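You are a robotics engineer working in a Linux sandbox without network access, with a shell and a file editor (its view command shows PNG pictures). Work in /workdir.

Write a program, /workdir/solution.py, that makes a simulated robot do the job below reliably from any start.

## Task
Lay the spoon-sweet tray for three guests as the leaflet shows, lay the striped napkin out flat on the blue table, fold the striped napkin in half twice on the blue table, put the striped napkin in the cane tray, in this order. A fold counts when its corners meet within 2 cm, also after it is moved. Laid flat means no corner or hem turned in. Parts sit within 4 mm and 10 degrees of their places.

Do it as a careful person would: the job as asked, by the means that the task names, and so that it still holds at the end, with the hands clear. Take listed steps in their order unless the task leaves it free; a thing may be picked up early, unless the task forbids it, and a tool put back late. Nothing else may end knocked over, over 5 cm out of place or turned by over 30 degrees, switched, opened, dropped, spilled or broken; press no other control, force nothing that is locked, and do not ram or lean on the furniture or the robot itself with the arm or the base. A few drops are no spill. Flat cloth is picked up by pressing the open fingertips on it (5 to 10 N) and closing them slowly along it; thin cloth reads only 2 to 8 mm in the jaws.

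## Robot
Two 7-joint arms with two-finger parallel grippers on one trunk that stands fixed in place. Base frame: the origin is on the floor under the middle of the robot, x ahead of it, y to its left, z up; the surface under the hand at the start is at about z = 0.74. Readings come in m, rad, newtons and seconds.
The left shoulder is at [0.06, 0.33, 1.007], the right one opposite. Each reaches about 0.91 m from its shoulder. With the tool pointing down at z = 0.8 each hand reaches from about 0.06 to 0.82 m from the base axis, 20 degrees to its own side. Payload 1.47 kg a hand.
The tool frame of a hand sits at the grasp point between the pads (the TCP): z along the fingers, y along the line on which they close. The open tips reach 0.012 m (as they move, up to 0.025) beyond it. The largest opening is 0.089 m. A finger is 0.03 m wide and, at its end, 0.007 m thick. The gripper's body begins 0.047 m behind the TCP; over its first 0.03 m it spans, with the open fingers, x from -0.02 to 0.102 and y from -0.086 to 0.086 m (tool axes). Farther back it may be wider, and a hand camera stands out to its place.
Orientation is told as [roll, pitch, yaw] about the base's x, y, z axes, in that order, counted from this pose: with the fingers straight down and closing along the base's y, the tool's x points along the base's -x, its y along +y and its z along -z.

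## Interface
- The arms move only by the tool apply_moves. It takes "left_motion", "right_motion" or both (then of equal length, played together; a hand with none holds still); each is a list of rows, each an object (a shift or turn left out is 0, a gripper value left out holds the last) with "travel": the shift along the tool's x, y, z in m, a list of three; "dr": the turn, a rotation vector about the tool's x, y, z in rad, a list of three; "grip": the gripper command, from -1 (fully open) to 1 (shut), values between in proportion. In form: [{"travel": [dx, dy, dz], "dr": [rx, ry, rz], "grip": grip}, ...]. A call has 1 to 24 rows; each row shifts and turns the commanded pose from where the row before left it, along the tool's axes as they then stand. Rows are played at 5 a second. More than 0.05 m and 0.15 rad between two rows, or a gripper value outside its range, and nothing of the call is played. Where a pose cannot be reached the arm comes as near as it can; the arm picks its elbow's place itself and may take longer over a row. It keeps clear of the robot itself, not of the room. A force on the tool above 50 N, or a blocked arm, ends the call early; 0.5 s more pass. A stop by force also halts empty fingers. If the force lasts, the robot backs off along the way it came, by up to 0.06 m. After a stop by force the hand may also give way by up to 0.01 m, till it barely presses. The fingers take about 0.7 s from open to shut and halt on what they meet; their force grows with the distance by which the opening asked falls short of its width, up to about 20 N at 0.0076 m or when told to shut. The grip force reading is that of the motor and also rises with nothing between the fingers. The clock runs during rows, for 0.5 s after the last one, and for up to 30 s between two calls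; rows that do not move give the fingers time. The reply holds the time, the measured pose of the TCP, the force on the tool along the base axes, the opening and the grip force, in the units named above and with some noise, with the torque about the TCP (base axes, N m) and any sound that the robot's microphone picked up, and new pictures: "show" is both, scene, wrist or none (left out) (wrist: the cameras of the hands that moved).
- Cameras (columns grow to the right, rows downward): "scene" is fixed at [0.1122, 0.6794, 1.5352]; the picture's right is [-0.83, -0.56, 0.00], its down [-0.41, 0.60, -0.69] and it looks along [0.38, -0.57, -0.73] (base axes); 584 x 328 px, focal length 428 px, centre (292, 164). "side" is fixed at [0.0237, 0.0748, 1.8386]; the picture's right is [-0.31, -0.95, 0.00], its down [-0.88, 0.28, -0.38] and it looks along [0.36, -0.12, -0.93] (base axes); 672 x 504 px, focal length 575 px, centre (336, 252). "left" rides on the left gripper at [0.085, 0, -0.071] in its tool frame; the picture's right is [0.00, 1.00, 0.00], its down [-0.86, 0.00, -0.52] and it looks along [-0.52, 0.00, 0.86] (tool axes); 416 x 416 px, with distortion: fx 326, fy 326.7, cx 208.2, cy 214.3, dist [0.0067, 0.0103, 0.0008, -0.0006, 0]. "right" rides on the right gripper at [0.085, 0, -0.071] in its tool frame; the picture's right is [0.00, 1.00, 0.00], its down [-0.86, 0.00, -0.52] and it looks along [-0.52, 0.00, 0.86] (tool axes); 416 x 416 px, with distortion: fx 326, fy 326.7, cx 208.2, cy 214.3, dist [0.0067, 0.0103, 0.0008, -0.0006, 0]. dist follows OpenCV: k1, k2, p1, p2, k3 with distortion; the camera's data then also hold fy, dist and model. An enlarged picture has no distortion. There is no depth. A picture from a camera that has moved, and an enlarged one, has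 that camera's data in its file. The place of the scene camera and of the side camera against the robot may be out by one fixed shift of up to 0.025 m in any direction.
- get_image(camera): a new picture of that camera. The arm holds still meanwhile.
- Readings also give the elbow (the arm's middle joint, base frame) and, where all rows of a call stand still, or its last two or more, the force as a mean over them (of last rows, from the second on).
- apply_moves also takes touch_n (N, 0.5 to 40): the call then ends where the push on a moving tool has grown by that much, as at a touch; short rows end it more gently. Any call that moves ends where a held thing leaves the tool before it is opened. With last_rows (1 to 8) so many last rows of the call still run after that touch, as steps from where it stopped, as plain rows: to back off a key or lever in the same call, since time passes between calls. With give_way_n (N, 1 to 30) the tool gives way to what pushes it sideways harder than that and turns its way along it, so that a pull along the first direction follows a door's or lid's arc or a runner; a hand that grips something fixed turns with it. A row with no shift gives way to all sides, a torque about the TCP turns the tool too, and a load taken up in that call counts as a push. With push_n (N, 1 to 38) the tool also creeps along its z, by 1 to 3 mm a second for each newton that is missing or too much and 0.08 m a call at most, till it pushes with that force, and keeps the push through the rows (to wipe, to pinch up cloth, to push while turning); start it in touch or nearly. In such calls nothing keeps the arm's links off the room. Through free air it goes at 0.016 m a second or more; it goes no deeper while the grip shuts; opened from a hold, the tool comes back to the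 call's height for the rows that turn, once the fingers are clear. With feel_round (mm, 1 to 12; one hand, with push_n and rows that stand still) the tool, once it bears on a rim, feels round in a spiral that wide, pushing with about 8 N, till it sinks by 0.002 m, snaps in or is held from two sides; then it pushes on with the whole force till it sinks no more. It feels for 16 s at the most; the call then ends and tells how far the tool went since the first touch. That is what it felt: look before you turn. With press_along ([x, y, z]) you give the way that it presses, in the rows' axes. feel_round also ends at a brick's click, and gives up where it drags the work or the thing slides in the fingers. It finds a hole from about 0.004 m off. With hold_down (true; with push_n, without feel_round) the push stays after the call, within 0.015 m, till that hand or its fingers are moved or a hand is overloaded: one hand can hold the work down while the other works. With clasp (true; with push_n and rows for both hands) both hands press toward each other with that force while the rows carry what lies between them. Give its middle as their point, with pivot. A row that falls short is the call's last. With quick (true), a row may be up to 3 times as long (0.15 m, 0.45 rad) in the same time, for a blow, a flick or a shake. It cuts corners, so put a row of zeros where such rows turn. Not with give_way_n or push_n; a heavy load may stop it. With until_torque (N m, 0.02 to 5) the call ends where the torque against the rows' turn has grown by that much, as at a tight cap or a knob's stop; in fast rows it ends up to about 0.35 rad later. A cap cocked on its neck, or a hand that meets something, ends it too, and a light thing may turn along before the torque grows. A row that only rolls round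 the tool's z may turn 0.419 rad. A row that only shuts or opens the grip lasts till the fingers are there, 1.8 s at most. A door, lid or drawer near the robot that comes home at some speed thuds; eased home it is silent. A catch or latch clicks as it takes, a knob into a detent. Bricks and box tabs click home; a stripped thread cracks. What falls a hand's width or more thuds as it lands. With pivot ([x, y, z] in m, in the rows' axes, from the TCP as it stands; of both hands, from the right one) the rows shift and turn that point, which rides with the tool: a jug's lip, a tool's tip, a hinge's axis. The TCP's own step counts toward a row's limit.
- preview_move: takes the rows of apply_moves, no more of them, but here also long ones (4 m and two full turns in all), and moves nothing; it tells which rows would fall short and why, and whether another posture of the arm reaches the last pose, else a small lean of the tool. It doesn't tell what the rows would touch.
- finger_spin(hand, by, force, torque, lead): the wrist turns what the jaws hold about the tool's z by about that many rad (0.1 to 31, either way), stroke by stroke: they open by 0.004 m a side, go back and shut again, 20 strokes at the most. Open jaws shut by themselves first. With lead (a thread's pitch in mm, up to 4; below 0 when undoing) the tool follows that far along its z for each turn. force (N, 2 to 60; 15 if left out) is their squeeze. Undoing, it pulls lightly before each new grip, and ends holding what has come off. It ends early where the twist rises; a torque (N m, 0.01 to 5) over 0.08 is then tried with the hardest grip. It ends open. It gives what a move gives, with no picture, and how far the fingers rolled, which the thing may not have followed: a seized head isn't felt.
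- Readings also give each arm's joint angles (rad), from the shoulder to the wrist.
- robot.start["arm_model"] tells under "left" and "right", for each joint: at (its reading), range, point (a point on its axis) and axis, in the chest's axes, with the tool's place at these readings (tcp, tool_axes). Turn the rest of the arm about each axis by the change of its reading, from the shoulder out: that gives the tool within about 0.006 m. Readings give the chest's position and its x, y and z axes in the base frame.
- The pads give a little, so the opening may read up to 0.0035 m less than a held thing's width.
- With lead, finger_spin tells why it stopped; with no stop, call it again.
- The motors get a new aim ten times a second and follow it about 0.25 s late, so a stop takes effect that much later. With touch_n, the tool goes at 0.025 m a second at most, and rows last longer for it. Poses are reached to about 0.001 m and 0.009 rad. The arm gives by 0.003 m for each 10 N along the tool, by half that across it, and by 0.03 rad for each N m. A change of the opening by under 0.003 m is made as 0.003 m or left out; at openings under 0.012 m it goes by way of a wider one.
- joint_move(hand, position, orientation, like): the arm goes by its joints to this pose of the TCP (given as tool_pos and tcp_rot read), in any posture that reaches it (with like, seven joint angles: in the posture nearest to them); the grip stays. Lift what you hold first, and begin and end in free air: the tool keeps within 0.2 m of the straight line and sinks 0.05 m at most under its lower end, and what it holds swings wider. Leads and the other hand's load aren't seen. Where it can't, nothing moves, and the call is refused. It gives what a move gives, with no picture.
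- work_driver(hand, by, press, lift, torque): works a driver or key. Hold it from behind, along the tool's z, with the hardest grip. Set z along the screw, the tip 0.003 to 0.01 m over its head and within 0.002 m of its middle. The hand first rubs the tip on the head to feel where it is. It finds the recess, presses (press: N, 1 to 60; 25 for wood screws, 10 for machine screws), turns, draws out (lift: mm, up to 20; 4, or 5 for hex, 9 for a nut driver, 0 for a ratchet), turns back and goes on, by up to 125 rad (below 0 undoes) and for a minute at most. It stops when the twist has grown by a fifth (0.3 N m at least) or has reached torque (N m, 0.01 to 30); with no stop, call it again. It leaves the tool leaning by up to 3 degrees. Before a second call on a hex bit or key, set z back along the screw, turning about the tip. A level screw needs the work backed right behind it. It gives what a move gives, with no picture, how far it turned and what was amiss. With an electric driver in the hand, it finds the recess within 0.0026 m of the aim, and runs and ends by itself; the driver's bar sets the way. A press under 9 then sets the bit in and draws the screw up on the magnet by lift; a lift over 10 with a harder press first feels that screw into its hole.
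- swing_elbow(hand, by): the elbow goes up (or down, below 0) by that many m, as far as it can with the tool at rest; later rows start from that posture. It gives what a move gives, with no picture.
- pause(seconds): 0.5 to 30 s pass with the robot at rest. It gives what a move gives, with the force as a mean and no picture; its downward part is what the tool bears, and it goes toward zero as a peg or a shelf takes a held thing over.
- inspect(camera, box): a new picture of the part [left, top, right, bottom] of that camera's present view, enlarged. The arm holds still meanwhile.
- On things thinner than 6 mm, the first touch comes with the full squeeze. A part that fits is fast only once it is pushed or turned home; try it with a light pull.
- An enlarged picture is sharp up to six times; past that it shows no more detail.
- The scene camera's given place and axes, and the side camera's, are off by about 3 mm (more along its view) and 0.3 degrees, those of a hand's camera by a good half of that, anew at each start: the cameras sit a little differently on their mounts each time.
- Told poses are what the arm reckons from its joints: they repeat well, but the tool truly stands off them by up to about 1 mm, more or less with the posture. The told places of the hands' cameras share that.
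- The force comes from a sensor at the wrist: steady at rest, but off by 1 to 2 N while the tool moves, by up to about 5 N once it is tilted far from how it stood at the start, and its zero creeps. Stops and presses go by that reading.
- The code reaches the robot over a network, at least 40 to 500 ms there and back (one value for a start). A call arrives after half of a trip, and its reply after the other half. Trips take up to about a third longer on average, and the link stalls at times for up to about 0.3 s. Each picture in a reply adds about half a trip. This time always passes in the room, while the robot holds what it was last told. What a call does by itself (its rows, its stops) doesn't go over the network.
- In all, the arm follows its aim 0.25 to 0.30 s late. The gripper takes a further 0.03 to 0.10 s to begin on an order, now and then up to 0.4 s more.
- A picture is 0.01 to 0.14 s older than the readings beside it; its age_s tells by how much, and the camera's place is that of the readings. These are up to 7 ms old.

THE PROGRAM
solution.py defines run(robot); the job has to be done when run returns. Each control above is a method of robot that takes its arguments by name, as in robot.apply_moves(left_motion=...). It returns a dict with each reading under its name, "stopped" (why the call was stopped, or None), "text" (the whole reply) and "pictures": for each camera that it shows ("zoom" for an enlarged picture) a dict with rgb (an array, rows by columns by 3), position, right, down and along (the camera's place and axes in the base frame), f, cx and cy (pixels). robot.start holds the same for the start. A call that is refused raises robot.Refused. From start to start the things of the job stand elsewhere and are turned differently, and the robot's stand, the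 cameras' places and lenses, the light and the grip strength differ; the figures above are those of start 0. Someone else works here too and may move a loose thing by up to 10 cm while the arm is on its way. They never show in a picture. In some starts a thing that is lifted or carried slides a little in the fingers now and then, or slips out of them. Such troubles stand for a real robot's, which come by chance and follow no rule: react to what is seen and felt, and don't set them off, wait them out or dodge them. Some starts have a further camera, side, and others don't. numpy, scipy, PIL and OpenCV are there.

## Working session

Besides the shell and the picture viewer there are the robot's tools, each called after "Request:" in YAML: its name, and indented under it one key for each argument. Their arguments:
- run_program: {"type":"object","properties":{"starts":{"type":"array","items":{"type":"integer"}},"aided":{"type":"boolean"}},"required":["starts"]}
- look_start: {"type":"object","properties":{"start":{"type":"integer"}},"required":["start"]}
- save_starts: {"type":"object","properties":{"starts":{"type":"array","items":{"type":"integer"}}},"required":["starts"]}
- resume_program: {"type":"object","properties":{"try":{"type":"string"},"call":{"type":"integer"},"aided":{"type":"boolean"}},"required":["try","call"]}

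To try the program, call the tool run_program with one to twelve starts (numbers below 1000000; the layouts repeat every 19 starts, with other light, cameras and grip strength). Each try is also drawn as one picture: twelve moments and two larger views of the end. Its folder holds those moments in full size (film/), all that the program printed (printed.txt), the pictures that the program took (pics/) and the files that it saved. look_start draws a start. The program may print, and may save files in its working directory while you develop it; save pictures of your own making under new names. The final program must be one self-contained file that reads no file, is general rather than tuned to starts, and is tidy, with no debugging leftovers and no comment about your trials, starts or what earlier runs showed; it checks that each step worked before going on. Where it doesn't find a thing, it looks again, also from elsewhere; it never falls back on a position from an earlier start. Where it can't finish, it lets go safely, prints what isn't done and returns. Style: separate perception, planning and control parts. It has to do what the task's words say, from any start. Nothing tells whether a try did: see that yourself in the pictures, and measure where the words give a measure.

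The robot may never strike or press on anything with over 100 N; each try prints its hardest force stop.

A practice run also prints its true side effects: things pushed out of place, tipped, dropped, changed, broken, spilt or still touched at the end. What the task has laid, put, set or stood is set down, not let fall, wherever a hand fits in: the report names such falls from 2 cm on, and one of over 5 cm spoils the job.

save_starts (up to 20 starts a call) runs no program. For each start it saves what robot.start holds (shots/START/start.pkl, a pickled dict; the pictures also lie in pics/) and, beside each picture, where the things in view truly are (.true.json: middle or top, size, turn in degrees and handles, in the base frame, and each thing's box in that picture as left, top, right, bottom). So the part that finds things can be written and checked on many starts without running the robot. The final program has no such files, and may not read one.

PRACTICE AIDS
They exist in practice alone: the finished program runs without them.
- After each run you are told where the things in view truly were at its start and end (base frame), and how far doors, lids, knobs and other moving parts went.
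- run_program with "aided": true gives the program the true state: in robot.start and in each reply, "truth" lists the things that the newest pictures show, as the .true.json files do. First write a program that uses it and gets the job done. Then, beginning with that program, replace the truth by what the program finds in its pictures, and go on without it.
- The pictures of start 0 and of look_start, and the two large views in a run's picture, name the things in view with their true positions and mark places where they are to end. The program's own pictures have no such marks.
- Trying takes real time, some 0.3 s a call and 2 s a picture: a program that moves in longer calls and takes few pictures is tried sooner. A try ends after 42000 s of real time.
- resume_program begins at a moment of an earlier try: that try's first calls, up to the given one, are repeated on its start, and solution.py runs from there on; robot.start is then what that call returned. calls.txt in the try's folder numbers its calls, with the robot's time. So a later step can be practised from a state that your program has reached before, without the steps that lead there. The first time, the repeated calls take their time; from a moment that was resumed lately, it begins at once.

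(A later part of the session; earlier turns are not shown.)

```bash
cd /workdir/dev; cat p3b_napkin.py
```

```text
FINGERTIP = patch(np.linspace(-0.014, 0.014, 15), np.linspace(0.0005, 0.0065, 4))
STOW_OPENING = 0.06
PRESS_OPENING = 0.07
WIPE_OPENINGS = np.linspace(0.01, 0.066, 12)
TIP_LENGTH = 0.025
LEAN = 0.5
SCOOP_YAW, SCOOP_LEAN, SCOOP_OPENING, SCOOP_HEIGHT = 0.45, 0.9, 0.085, 0.009
HALF_DIAGONAL = NAPKIN_SIDE / 4 * np.sqrt(2)
HANGING_DIAGONAL = 0.166


@dataclass
class Style:
    """A way to pinch: a light push well inside the edge takes the top layer alone, a firm one takes all.
    `cover` is the share of each fingertip that lies on the cloth; `turn` turns the jaws from across a hem to along it."""
    opening: float
    push: float
    cover: float = 1.0
    inset: float = 0.0
    turn: float = 0.0


PLAIN = Style(0.038, 6, 0.55)
OTHER_STYLES = [Style(0.038, 3, inset=0.004), Style(0.038, 4, 0.5, turn=np.pi / 2), PLAIN,
                Style(0.044, 3, inset=0.025), Style(0.05, 7, inset=0.012)]
FOLD_STYLE = Style(0.037, 7, inset=0.008)
WIDER_TO_SPREAD = 0.016


def plan_site(table, solids):
    """Where the napkin can lie flat with room round it and in reach of both hands."""
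    ground, grid = Grid((0.05, -0.75), (0.95, 0.55), 0.002), Grid((0.3, -0.5), (0.7, 0.3), 0.004)
    free = 0.01 - table.gap(ground.xy)
    for solid in solids:
        free = np.minimum(free, solid.gap(ground.xy) - 0.2 * np.clip(solid.lift + solid.kind.height - 0.04, 0, 0.12))
    steps, best = np.linspace(-0.5, 0.5, 14) * NAPKIN_SIDE, None
    for yaw in np.arange(-0.4, 0.7, 0.05):
        site = Thing(NAPKIN, np.zeros(2), yaw)
        room = ground.read(free, grid.xy[:, :, None] + site.outward(patch(steps, steps))).min(-1)
        reach = np.ones(grid.shape)
        for hand, end in itertools.product(HANDS, (-1, 1)):
            out = np.linalg.norm(grid.xy + site.outward((end * 0.13, SIDE[hand] * 0.12)) - SHOULDER[hand][:2], axis=-1)
            reach = np.minimum(reach, np.minimum(0.70 - out, out - 0.24))
        merit = np.minimum(room, 0.03) + 0.05 * room + 0.2 * np.minimum(reach, 0.1) + np.minimum(reach, 0.02) - 0.02 * abs(yaw)
        cell = np.unravel_index(merit.argmax(), grid.shape)
        if best is None or merit[cell] > best[0]:
            best = merit[cell], Thing(NAPKIN, grid.xy[cell], yaw)
    return best[1]


def overview_pose(hand, spot, distance, turn=0.0):
    """A pose that looks straight down on a spot, or at a slant where that is out of reach."""
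    yaw = bearing(spot - SHOULDER[hand][:2]) + np.pi + turn
    poses = [viewing_pose(lifted(spot, 0), distance, yaw, slant, 0.1) for slant in (0.1, 0.0, 0.2, -0.1, 0.3, -0.2, -0.35)]
    return max(poses, key=lambda pose: min(reach_margin(hand, pose), 0.02))


def plan_pivot(site, solids):
    """The spot near the site where the napkin has room to turn round."""
    spots = site.xy + patch(*[np.arange(-0.08, 0.081, 0.004)] * 2)
    room = np.min([solid.gap(spots) for solid in solids], 0) - NAPKIN_SIDE / np.sqrt(2)
    return spots[(np.minimum(room, 0.012) - 0.1 * np.linalg.norm(spots - site.xy, axis=1)).argmax()]


def folding_place(site):
    """Where the napkin is to lie between its folds: near its site, and well before the right shoulder."""
    return np.array([site.xy[0] - 0.02, np.clip(site.xy[1], -0.24, -0.17)])


def near_edge(table, y):
    """The point of the table's near edge at a y."""
    track = patch(np.arange(0, 0.7, 0.001), y)
    return track[np.argmax(table.gap(track) < 0)]


def has_drop(table):
    """Whether cloth can hang down between the table and the robot's stand."""
    return near_edge(table, -0.2)[0] > STAND_FRONT + 0.055


def scooping_place(table):
    """The point of the table's edge, beside the robot's stand, where a finger can get under the folded napkin."""
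    return near_edge(table, np.clip(table.corners()[:, 1].min() + 0.085, STAND_END - 0.08, STAND_END - 0.053))


def lane(table):
    """The places by which the folded napkin's middle gets past the right shoulder."""
    x = max(scooping_place(table)[0] + 0.11, 0.32)
    return [np.array([x + 0.01, -0.27]), np.array([x, -0.42])]


@dataclass
class Handle:
    """A point of the folded napkin's outline, the way from there into the napkin, how far it can jut out
    over the table's edge without drooping, and the length that the jaws are to take by its faces."""
    xy: np.ndarray
    inward: float
    overhang: float
    bite: float

    def point(self, inward, height):
        return lifted(self.xy + inward * heading(self.inward), height)


def end_handle(cloth, spine, length):
    """The end of the napkin that is folded once, beside its open corners. The open side has a known length,
    and is on the left for one who looks into the napkin."""
    near, far = sorted(cloth.corners_toward(spine + np.pi), key=lambda corner: corner @ heading(spine + np.pi / 2))
    inward = bearing(far - near)
    return Handle(far - turn2(inward) @ (length, 0.019), inward, 0.025, 0.02)


def corner_handle(cloth, spines):
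    """The open corner of the napkin that is folded twice."""
    box, inward = cloth.box(), cloth.diagonal(spines[0] + wrap(spines[1] - spines[0]) / 2)
    return Handle(box.xy - np.hypot(*box.kind.half) * heading(inward), inward, 0.041, 0.033)


def plan_shift(basket, site, pivot, table, solids):
    """The shortest way to slide the cane tray well clear of where the napkin is to lie, to turn, and to be scooped up."""
    shifts = [length * heading(angle) for length in np.arange(0, 0.45, 0.01) for angle in np.arange(-2.4, 0.8, 0.1)]
    strip, square = (scooping_place(table) + turn2(SCOOP_YAW) @ (ahead, -0.02) for ahead in (0.1, 0.168))
    circles = [(pivot, NAPKIN_SIDE / np.sqrt(2)), (strip, 0.56 * NAPKIN_SIDE), (square, HALF_DIAGONAL),
               *((xy, HALF_DIAGONAL) for xy in np.linspace(*lane(table), 4))]

    def room(shift):
        halfway, end = (Thing(BASKET, basket.xy + part * shift, basket.yaw) for part in (0.5, 1.0))
        edge = np.vstack([halfway.corners(), end.corners()])
        return min(site.gap(end.corners()).min() - 0.07, *(end.gap(xy) - radius - 0.02 for xy, radius in circles),
                   2 * (0.03 - table.gap(edge).max()), 0.72 - dist(end.xy, SHOULDER["right"][:2]),
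                   *(solid.gap(edge).min() - 0.01 for solid in solids), 0.0)

    return max(shifts, key=room)


def toward_home(basket, home, napkin):
    """The place on the cane tray's way home before it comes too near to the middle of the napkin, folded twice."""
    way = np.linspace(basket.xy, home, 30)
    return [basket.xy, *itertools.takewhile(lambda xy: replace(basket, xy=xy).gap(napkin) > HALF_DIAGONAL + 0.015, way)][-1]


def rim_grasp(basket, shift, solids, stripes):
    """The pose with the jaws astride a wall of the cane tray that is best in reach before and after a shift,
    and clear of the napkin if that lies inside."""
    def merit(pose):
        ends = [pose, pose.moved(shift)]
        return (min(*(reach_margin("right", end) for end in ends), 0.04) - 0.03 * abs(unit(pose.xy - basket.xy) @ turn2(np.pi / 2) @ unit(shift))
                + min(clearance(ends, hand_points(0.03), solids).min(), 0.02) + (min(stripes.gap(pose.xy), 0.03) if stripes else 0))

    return max((Pose(lifted(basket.xy + 0.092 * heading(wall), 0.037), wall + turn)
                for wall in basket.yaw + np.arange(4) * np.pi / 2 for turn in (-np.pi / 2, np.pi / 2)), key=merit)


def fingertips_at(hand, xy, height, yaw, lean):
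    """The pose with the shut fingertips at a point, leaning along the arm as far as its reach asks for."""
    out, best = unit(xy - SHOULDER[hand][:2]), None
    for extra in sorted(np.linspace(-0.7, 0.7, 15), key=abs) if height > 0.03 else (0.0,):
        pose = Pose([0, 0, 0], yaw, lean + extra * out)
        pose = pose.at(lifted(xy, height) - TIP_LENGTH * pose.R[:, 2])
        margin = reach_margin(hand, pose)
        if best is None or margin > best[0]:
            best = margin, pose
        if margin > 0.008:
            break
    return best[1]


@dataclass
class Line:
    """The level line between the hands' fingertips. Its yaw is the way ahead, with the left hand on the left;
    `tilt` leans the fingers that way. A line without span is one hand's place."""
    middle: np.ndarray
    yaw: float
    span: float
    height: float = 0.0
    tilt: float = 0.0

    @staticmethod
    def between(left, right):
        return Line((left + right) / 2, bearing(left - right) - np.pi / 2, dist(left, right))

    def end(self, hand):
        return self.middle + SIDE[hand] * self.span / 2 * heading(self.yaw + np.pi / 2)

    def moved(self, ahead, height, tilt=0.0):
        return replace(self, middle=self.middle + ahead * heading(self.yaw), height=height, tilt=tilt)

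    def pose(self, hand, turn):
        return fingertips_at(hand, self.end(hand), self.height, self.yaw + turn, self.tilt * heading(self.yaw))


def hoist(first, last):
    """Lines that lead from the table up to where the cloth hangs, rising before they go across."""
    return [replace(first, middle=first.middle + (last.middle - first.middle) * t ** 1.5, yaw=first.yaw + (last.yaw - first.yaw) * t ** 1.5,
                    height=first.height + (last.height - first.height) * np.sin(t * np.pi / 2), tilt=last.tilt * t ** 1.5)
            for t in np.linspace(0, 1, 7)[1:]]


def touching_down(last, way, length, run, dip=0.008):
    """The two lines between which hanging cloth first touches the table, while it is already on its way."""
    lower = last.moved(-way * (length - dip + run - 0.007), length - dip)
    return [lower.moved(-way * 2.3 * (dip + 0.014), length + 0.014), lower]


def drape(last, way, length, run, dip=0.008):
    """Lines along which cloth of a length, hanging from the hands, is drawn onto the table in the way ahead (1)
    or back (-1), and is drawn on by `run` to straighten it."""
    return touching_down(last, way, length, run, dip) + [
        last.moved(-way * 0.035, 0.035, last.tilt), last.moved(0, last.height + 0.012, last.tilt), last]


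def over_edge(table, last, length, aside=0.0):
    """Lines along which cloth of a length is lowered beyond the table's near edge and drawn up over it.
    Its hem then never meets the table end on, and what was bent under is pulled straight.
    Where only a slot is left between the table and the robot's stand, the hem is dipped into that:
    between the shoulders if the hands are as high as these."""
    yaw = last.yaw + wrap(table.yaw - last.yaw, np.pi / 2)
    track = last.middle - np.outer(np.arange(0, 0.6, 0.002), heading((yaw + last.yaw) / 2 + aside))
    edge, radius = replace(last, middle=track[np.argmax(table.gap(track) > 0)], yaw=yaw), length - 0.035
    if has_drop(table):
        entry, steps = edge, ((-0.025, 0.02), (-0.025, -0.035))
    else:
        entry = replace(edge, middle=np.array([STAND_FRONT + 0.009, last.span / 2 - 0.14 if length > 0.15 else edge.middle[1]]))
        steps = ((-0.036, 0.025), (-0.021, -0.008), (-0.001, -0.03), (0.035, -0.04))
    return [*(entry.moved(ahead, length + up, -LEAN) for ahead, up in steps),
            *(edge.moved(radius * np.sin(angle), radius * np.cos(angle), -LEAN) for angle in (0.4, 0.9)),
            last.moved(-0.035, 0.035, last.tilt), last.moved(0, last.height + 0.012, last.tilt), last]


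def room_along(lines, solids):
    """The least distance from the solids of cloth that hangs or trails from a row of lines."""
    across = np.array([np.linspace(line.end("left"), line.end("right"), 10) for line in lines])
    return min(solid.gap(np.linspace(across[:-1], across[1:], 8)).min() for solid in solids)


def room_to_land(lines, solids):
    """The room that cloth has on the last stretch of its way, and before that, where it may brush the fork block."""
    return min(room_along(lines[-5:], solids), room_along(lines, [solid for solid in solids if solid.kind is not BLOCK]) + 0.025)


@dataclass
class Pinch:
    """Where open jaws press on the cloth, and how the hand moves while they shut."""
    xy: np.ndarray
    closing: np.ndarray
    style: Style
    shift: np.ndarray = (0.0, 0.0)

    def pose(self, hand):
        return fingertips_at(hand, self.xy, 0.0, bearing(self.closing) + np.pi / 2, np.zeros(2))

    def shift_to_open(self, hand, pose, wider):
        """How the hand moves from a pose while the jaws open again, wider than they were at first."""
        return -turn2(pose.yaw - self.pose(hand).yaw) @ self.shift * (1 + wider / self.style.opening)


def pinch_near(cloth, xy, closing, style):
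    """The spot nearest to a point at which both open fingertips lie on the cloth."""
    spots = xy + patch(*[np.arange(-0.07, 0.07, 0.0015)] * 2)
    axes = np.array([turn2(np.pi / 2) @ closing, closing])
    tips = [spots[:, None] + side * (FINGERTIP + (0, style.opening / 2)) @ axes for side in (-1, 1)]
    covered = np.min([(cloth.grid.read(cloth.inside, tip) > style.inset).mean(1) for tip in tips], 0)
    return spots[(np.linalg.norm(spots - xy, axis=1) + np.maximum(style.cover - covered, 0)).argmin()]


@dataclass
class Carry:
    """Cloth is pinched, taken up along some lines and laid down along others; `turns` are the tools' yaws on a line."""
    pinches: dict
    turns: dict
    up: list
    down: list
    margin: float

    def start_pose(self, hand):
        return self.pinches[hand].pose(hand)

    def poses(self, lines):
        return {hand: [line.pose(hand, turn) for line in lines] for hand, turn in self.turns.items()}


def plan_carry(pinches, first, up, down, solids):
    """Turns each tool the way round that leaves the most room to its joints, to the things about and to the other arm."""
    options, best = {hand: [] for hand in pinches}, None
    for (hand, pinch), sign in itertools.product(pinches.items(), (1, -1)):
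        pinch = replace(pinch, closing=sign * pinch.closing)
        turn = bearing(pinch.closing) + np.pi / 2 - first.yaw
        poses = [pinch.pose(hand)] + [line.pose(hand, turn) for line in up + down]
        twists = np.array([arm_posture(hand, pose)[2] for pose in poses])
        swept = poses[:1] + [a.mix(b, t) for a, b in zip(poses, poses[1:]) for t in np.arange(1, 0, -0.03 / max(dist(a.p, b.p), 0.03))]
        swept.append(poses[0].moved(pinch.shift))
        opened = poses[-1].moved(pinch.shift_to_open(hand, poses[-1], WIDER_TO_SPREAD))
        margin = min(*(reach_margin(hand, pose) for pose in poses), 2 - np.abs(np.diff(twists)).max(initial=0),
                     clearance(swept, hand_points(pinch.style.opening), solids).min() - 0.002,
                     clearance([opened], hand_points(pinch.style.opening + WIDER_TO_SPREAD), solids)[0])
        options[hand].append((pinch, turn, poses, margin, np.abs(twists - np.pi).max()))
    for choice in itertools.product(*options.values()):
        chosen, turns, tracks, margins, twists = zip(*choice)
        apart = [arms_apart(dict(zip(pinches, poses))) - 0.004 for poses in zip(*tracks) if len(poses) == 2]
        margin = min([*margins, *apart])
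        merit = min(margin, 0.015) - 0.001 * sum(twists)
        if best is None or merit > best[0]:
            best = merit, Carry(dict(zip(pinches, chosen)), dict(zip(pinches, turns)), up, down, margin)
    return best[1]


def plan_tug(cloth, tip, style, hanging, site, solids):
    """One hand draws a tip of the napkin across its site: low over the table, or with a length of it hanging."""
    across = turn2(np.pi / 2) @ tip.outward
    pinch, carries = Pinch(pinch_near(cloth, tip.xy, across, replace(style, cover=style.cover ** 2)), across, style), []
    first = Line(pinch.xy, bearing(tip.outward), 0.0)
    for swing, radius in itertools.product((1.1, 1.4, 0.7, 1.8, 0.0, -0.7, -1.4, -1.8, 2.4, -2.4), (0.14, 0.1)):
        last = Line(site.xy + radius * heading(first.yaw + swing), first.yaw + (1 if hanging else 0.6) * swing, 0.0, 0.006)
        down = drape(last, 1, hanging, 0.0) if hanging else [replace(last, height=0.025), last]
        up = hoist(first, down[0]) if hanging else [replace(first, height=0.025)]
        carries.append(plan_carry({"right": pinch}, first, up, down, solids))
        if hanging:
            carries[-1].margin = min(carries[-1].margin, 0.3 * (room_along(down, solids) - 0.03))
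        if carries[-1].margin > 0.008:
            break
    return max(carries, key=lambda carry: carry.margin)


def hem_pinches(cloth, hem, style):
    """Pinches that plough up the ends of a hem, the line that the hands then hold,
    the way ahead (1) or back (-1) that leads out of the napkin, and how much of it will hang."""
    way, pinches = -np.sign((cloth.centre - hem.middle) @ heading(hem.yaw)), {}
    for hand in HANDS:
        inward = -way * heading(hem.yaw + way * SIDE[hand] * style.turn)
        pinches[hand] = Pinch(pinch_near(cloth, hem.end(hand), inward, style), inward, style, inward * style.opening / 2)
    first = Line.between(*(pinches[hand].xy + pinches[hand].shift for hand in HANDS))
    return pinches, first, way, NAPKIN_SIDE - style.opening * np.cos(style.turn) - style.inset - 0.005


def plan_spreading(cloth, left, right, style, site, table, solids):
    """Both hands take two tips, let the napkin hang from them, and draw it onto its site:
    over the table's edge if they hold its far side."""
    (pinches, first, way, hanging), carries = hem_pinches(cloth, Line.between(left.xy, right.xy), style), []
    last = Line(site.outward((way * (hanging - NAPKIN_SIDE / 2), 0)), first.yaw + wrap(site.yaw - first.yaw), first.span, 0.004)
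    landings = [over_edge(table, last, hanging, aside) for aside in (0.0, -0.2, 0.2) if way > 0]
    landings += [drape(replace(last, middle=last.middle + aside * heading(last.yaw + np.pi / 2)), way, hanging, run)
                 for run, aside in ((0.04, 0.0), (0.02, 0.0), (0.0, 0.0), (0.0, 0.025))]
    for down in landings:
        widest = [replace(line, span=NAPKIN_SIDE + 0.006) for line in down]
        carries.append(plan_carry(pinches, first, hoist(first, down[0]), widest, solids))
        if down[0].tilt:
            carries[-1].margin = min(carries[-1].margin, room_to_land(widest, solids))
        if carries[-1].margin > (0.002 if down[0].tilt else 0.008):
            break
    return max(carries, key=lambda carry: carry.margin)


@dataclass
class Stroke:
    """The poses through which one hand goes while its fingertips press on the napkin."""
    hand: str
    poses: list
    margin: float


def plan_wipe(flaw, solids):
    """As the jaws open, one finger keeps pressing on its spot and the other skims outward over a flaw."""
    anchor, wipes = lifted(flaw.xy - max(0.073, 2 * flaw.depth + 0.025) * flaw.outward, 0.001), []
    for hand, side in itertools.product(HANDS[::-1], (1, -1)):
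        poses = []
        for opening in WIPE_OPENINGS:
            lean = flaw.outward * np.arcsin(0.0016 / (opening + 0.007))
            pose = Pose([0, 0, 0], bearing(side * flaw.outward) - np.pi / 2, lean)
            poses.append(pose.at(anchor - pose.R @ (0.0, -side * (opening / 2 + 0.007), tip_length(opening))))
        margin = min(*(room_alone(hand, pose.moved(up=up)) for pose in poses[::len(poses) - 1] for up in (0.0, 0.05)),
                     *(clearance([pose], hand_points(opening), solids)[0] for pose, opening in zip(poses, WIPE_OPENINGS)))
        wipes.append(Stroke(hand, poses, margin))
    return max(wipes, key=lambda wipe: min(wipe.margin, 0.01))


def plan_sliding(stops, table, solids):
    """Open jaws press on the napkin's middle and take it through stops, each a place and the turn up to there."""
    strokes = []
    for hand, yaw in itertools.product(HANDS[::-1], np.arange(8) * np.pi / 4):
        poses = [Pose(lifted(xy, tip_length(PRESS_OPENING)), yaw + turned) for xy, turned in stops]
        twists = np.array([arm_posture(hand, pose)[2] for pose in poses])
        fingertips = poses[-1].xy + np.vstack([side * (FINGERTIP + (0, PRESS_OPENING / 2)) for side in (-1, 1)]) @ turn2(poses[-1].yaw).T
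        strokes.append(Stroke(hand, poses, min(*(room_alone(hand, pose) for pose in poses), 2 - np.abs(np.diff(twists)).max(),
                                               clearance(poses, hand_points(PRESS_OPENING), solids).min(),
                                               0.005 - table.gap(fingertips).max())))
    return max(strokes, key=lambda stroke: min(stroke.margin, 0.02))


def turning_at(xy, turn):
    """Stops that turn the napkin on the spot."""
    return [(xy, turn * part) for part in np.linspace(0, 1, 8)]


def edge_merit(cloth, a, b):
    """How likely two tips are the ends of one of the napkin's hems."""
    length, ahead = dist(a.xy, b.xy), turn2(np.pi / 2) @ unit(b.xy - a.xy)
    across = (cloth.outline - a.xy) @ ahead
    beyond = min(across.max(), -across.min())
    if length < 0.12:
        return -np.inf
    return (sum(tip.likeness + 0.5 * min(tip.turn, 1.4) for tip in (a, b)) - 25 * beyond
            - (20 if cloth.share > 0.8 else 6) * max(NAPKIN_SIDE - 0.005 - length, 0) - 30 * max(length - NAPKIN_SIDE - 0.012, 0))


def is_among(tip, spots):
    return any(dist(tip.xy, spot) < 0.07 for spot in spots)


def choose_tug(cloth, shunned, first):
    """The tip to draw out with one hand: at first the one nearest to the robot, later a true corner at none of the shunned spots."""
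    return max(cloth.tips(), key=lambda tip: min(tip.turn, 1.0) + 2 * tip.likeness * (not first) - is_among(tip, shunned)
               - (8 if first else 3) * dist(tip.xy, (0.2, 0.0)))


def choose_spreading(cloth, shunned, stuck, style, site, table, solids):
    """The carry by the likeliest hem that both hands reach, rather one that ends at none of the shunned spots,
    least of all at two if the work is stuck; and the turn of the napkin that would bring a much better hem to the front."""
    def merit(pair):
        old = [is_among(tip, shunned) for tip in pair]
        return edge_merit(cloth, *pair) - 0.3 * sum(old) - 3 * (stuck and all(old))

    pairs = sorted((pair for pair in itertools.permutations(cloth.tips(), 2) if merit(pair) > -0.5), key=merit, reverse=True)
    if not pairs:
        return None, 0.0
    best = Line.between(*(tip.xy for tip in pairs[0]))
    turn = wrap(site.yaw - best.yaw - np.pi * ((cloth.centre - best.middle) @ heading(best.yaw) < 0))
    gain = 0.25 if cloth.share > 0.7 else 2.0
    for left, right in pairs:
        if abs(wrap(Line.between(left.xy, right.xy).yaw - site.yaw)) < 2.1:
            carry = plan_spreading(cloth, left, right, style, site, table, solids)
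            note('EDGE', left, right, merit((left, right)), carry.margin, 'best', merit(pairs[0]))
            if carry.margin > -0.002:
                return carry, turn * (merit(pairs[0]) > merit((left, right)) + gain)
    return None, turn * (stuck or merit(pairs[0]) > gain - 0.5)


def plan_flip(cloth, flaw, site, solids):
    """Both hands let the napkin hang by a hem far from a flaw, lay its lower part down on its face,
    and the rest back over that."""
    corners, carries = cloth.corners(), []
    hems = [Line.between(corners[k], corners[k - step]) for k in range(4) for step in (1, 3)]
    for hem, shift in itertools.product(hems, patch((0.0, -0.04, 0.04), (0.02, -0.01))):
        if dist(hem.middle, flaw.xy) > 0.22 and abs(wrap(hem.yaw - site.yaw)) < 2.2:
            pinches, first, way, hanging = hem_pinches(cloth, replace(hem, span=hem.span - 0.008), PLAIN)
            middle, upper = Line(site.outward(shift), first.yaw + wrap(site.yaw - first.yaw), first.span), hanging - 0.17
            turning = middle.moved(-way * 0.115, upper + 0.004)
            down = touching_down(turning.moved(-way * upper, 0), -way, hanging, 0.04) + [
                turning, middle.moved(-way * 0.03, 0.03), middle.moved(0, 0.018), middle.moved(0, 0.008)]
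            carries.append(plan_carry(pinches, first, hoist(first, down[0]), down, solids))
            if carries[-1].margin > 0.006:
                break
    return max(carries, key=lambda carry: carry.margin, default=None)


def middle_line(cloth):
    """The line to fold the napkin along that faces the robot best, and the length of the halves."""
    corners = cloth.frame()
    middles = (corners + np.roll(corners, -1, 0)) / 2
    lines = [(Line.between(middles[k], middles[k - 2]), dist(middles[k - 1], middles[k - 3]) / 2) for k in range(4)]
    return min(lines, key=lambda option: abs(wrap(option[0].yaw - 0.2)))


def plan_fold(cloth, site, table, solids):
    """Both hands pinch up the ends of a middle line, let the halves hang together,
    and draw them onto the table: over its edge where there is room for that."""
    (line, length), best = middle_line(cloth), None
    first, hanging = replace(line, span=line.span - 2 * FOLD_STYLE.inset), length - FOLD_STYLE.opening / 2
    pinches = {hand: Pinch(first.end(hand), heading(first.yaw), FOLD_STYLE) for hand in HANDS}
    options = itertools.product((True, False), (0.0, 0.25, 0.5), patch(np.arange(-0.09, 0.07, 0.03), np.arange(-0.06, 0.1, 0.03)))
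    for by_edge, yaw, shift in sorted(options, key=lambda option: (not option[0], 2 * option[1] + 10 * np.linalg.norm(option[2]))):
        middle = Line(folding_place(site) + shift, first.yaw + wrap(yaw - first.yaw), first.span - 0.003)
        half = Thing(Kind("napkin", (length / 2, line.span / 2), 0.0, 0.0), middle.middle, middle.yaw)
        last = middle.moved(hanging - length / 2, 0.008, -LEAN)
        down = over_edge(table, last, hanging) if by_edge else drape(last, 1, hanging, 0.02)
        raised = replace(first, height=hanging + 0.055)
        up = [raised, *hoist(raised, replace(down[0], height=raised.height))[1::2]]
        margin = min(-table.gap(half.corners()).max() - 0.01, room_to_land(up[1:] + down, solids) - 0.015,
                     *(solid.gap(half.corners()).min() - 0.01 for solid in solids))
        if best and margin <= best.margin:
            continue
        carry = plan_carry(pinches, first, up, down, solids)
        carry.margin = min(carry.margin, margin)
        if best is None or carry.margin > best.margin:
            best = carry
        if best.margin > 0.003:
            break
    return best


def scoop_pose(point, yaw, lean, opening=0.0):
    """The pose with the jaws one over the other, the lower fingertip at a point, and the fingers leaning the way of `yaw`."""
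    pose = Pose([0, 0, 0], yaw + np.pi / 2, lean * heading(yaw))
    return pose.at(point - pose.R @ (0.0, opening / 2, tip_length(opening)))


def plan_scoop(handle):
    """Poses that take the lower fingertip down outside of a handle that juts out, in under it, and up with it."""
    under = handle.overhang - 0.012
    return [scoop_pose(handle.point(inward, height), handle.inward, SCOOP_LEAN, SCOOP_OPENING) for inward, height in
            ((-0.022, 0.07), (-0.022, -0.045), (under, -0.045), (under, -0.002), (under + 0.002, 0.007), (handle.bite, SCOOP_HEIGHT))]


def plan_turnover(handle, length):
    """Poses that turn one end of a length of cloth over onto the other, without pulling on the half that stays."""
    free = length / 2 - handle.bite + 0.0035
    return [scoop_pose(handle.point(handle.bite + on * free, SCOOP_HEIGHT + up * free), handle.inward, lean) for on, up, lean in
            ((0.29, 0.42, 0.6), (0.62, 0.69, 0.3), (0.96, 0.85, 0.0), (1.4, 0.51, -0.25), (1.82, 0.19, -0.55), (2.0, 0.066, -0.7))]


def plan_hoisting(handle):
    """Poses that lift the napkin by its corner without drawing it over the table's edge."""
    return [scoop_pose(handle.point(handle.bite + HANGING_DIAGONAL * (1 - np.cos(angle)),
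                                    SCOOP_HEIGHT + HANGING_DIAGONAL * (np.sin(angle) + 0.1 * angle ** 2)),
                       handle.inward, SCOOP_LEAN * (1 - angle / 2)) for angle in np.linspace(0.3, 1.5, 5)]


def plan_stowing(basket, solids, length=HANGING_DIAGONAL):
    """The napkin, hanging by its open corner, is laid on a corner of the cane tray's rim and drawn in along the diagonal."""
    strokes = []
    for yaw in basket.yaw + (np.arange(4) + 0.5) * np.pi / 2:
        ahead = np.append(heading(yaw), 0.0)
        rim, middle = lifted(basket.xy, basket.kind.height) + 0.126 * ahead, lifted(basket.xy, 0.0)
        poses = [scoop_pose(rim + 0.012 * ahead + (length + up) * UP, yaw, 0.2) for up in (0.025, -0.012)]
        poses += [scoop_pose(rim + (length - 0.012) * (np.cos(angle) * UP - np.sin(angle) * ahead), yaw, 0.2 + 0.4 * angle)
                  for angle in (0.4, 0.8, 1.2)]
        poses += [scoop_pose(middle - (length - HALF_DIAGONAL - short) * ahead + height * UP, yaw, 0.75)
                  for short, height in ((0.018, 0.04), (0.004, 0.02))]
        twists = np.array([arm_posture("right", pose)[2] for pose in poses])
        strokes.append(Stroke("right", poses, min(*(room_alone("right", pose) for pose in poses), 2 - np.abs(np.diff(twists)).max(),
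                                                  clearance(poses, hand_points(0.0), solids).min())))
    return max(strokes, key=lambda stroke: min(stroke.margin, 0.03) - 0.003 * abs(wrap(stroke.poses[0].yaw - np.pi / 2 - SCOOP_YAW)))


def plan_fetching(stripes, basket, site, solids):
    """One hand lifts the napkin out of the cane tray by any part, and draws it onto its site."""
    xy = basket.outward(np.clip(basket.inward(stripes.xy), -0.04, 0.04))
    first = Line(xy, bearing(site.xy - xy), 0.0)
    down = drape(Line(site.xy + 0.08 * heading(first.yaw), first.yaw, 0.0, 0.006), 1, 0.18, 0.0)
    pinch = Pinch(xy, heading(basket.yaw), Style(0.05, 10))
    return plan_carry({"right": pinch}, first, [replace(first, height=0.25)], down, solids)
```

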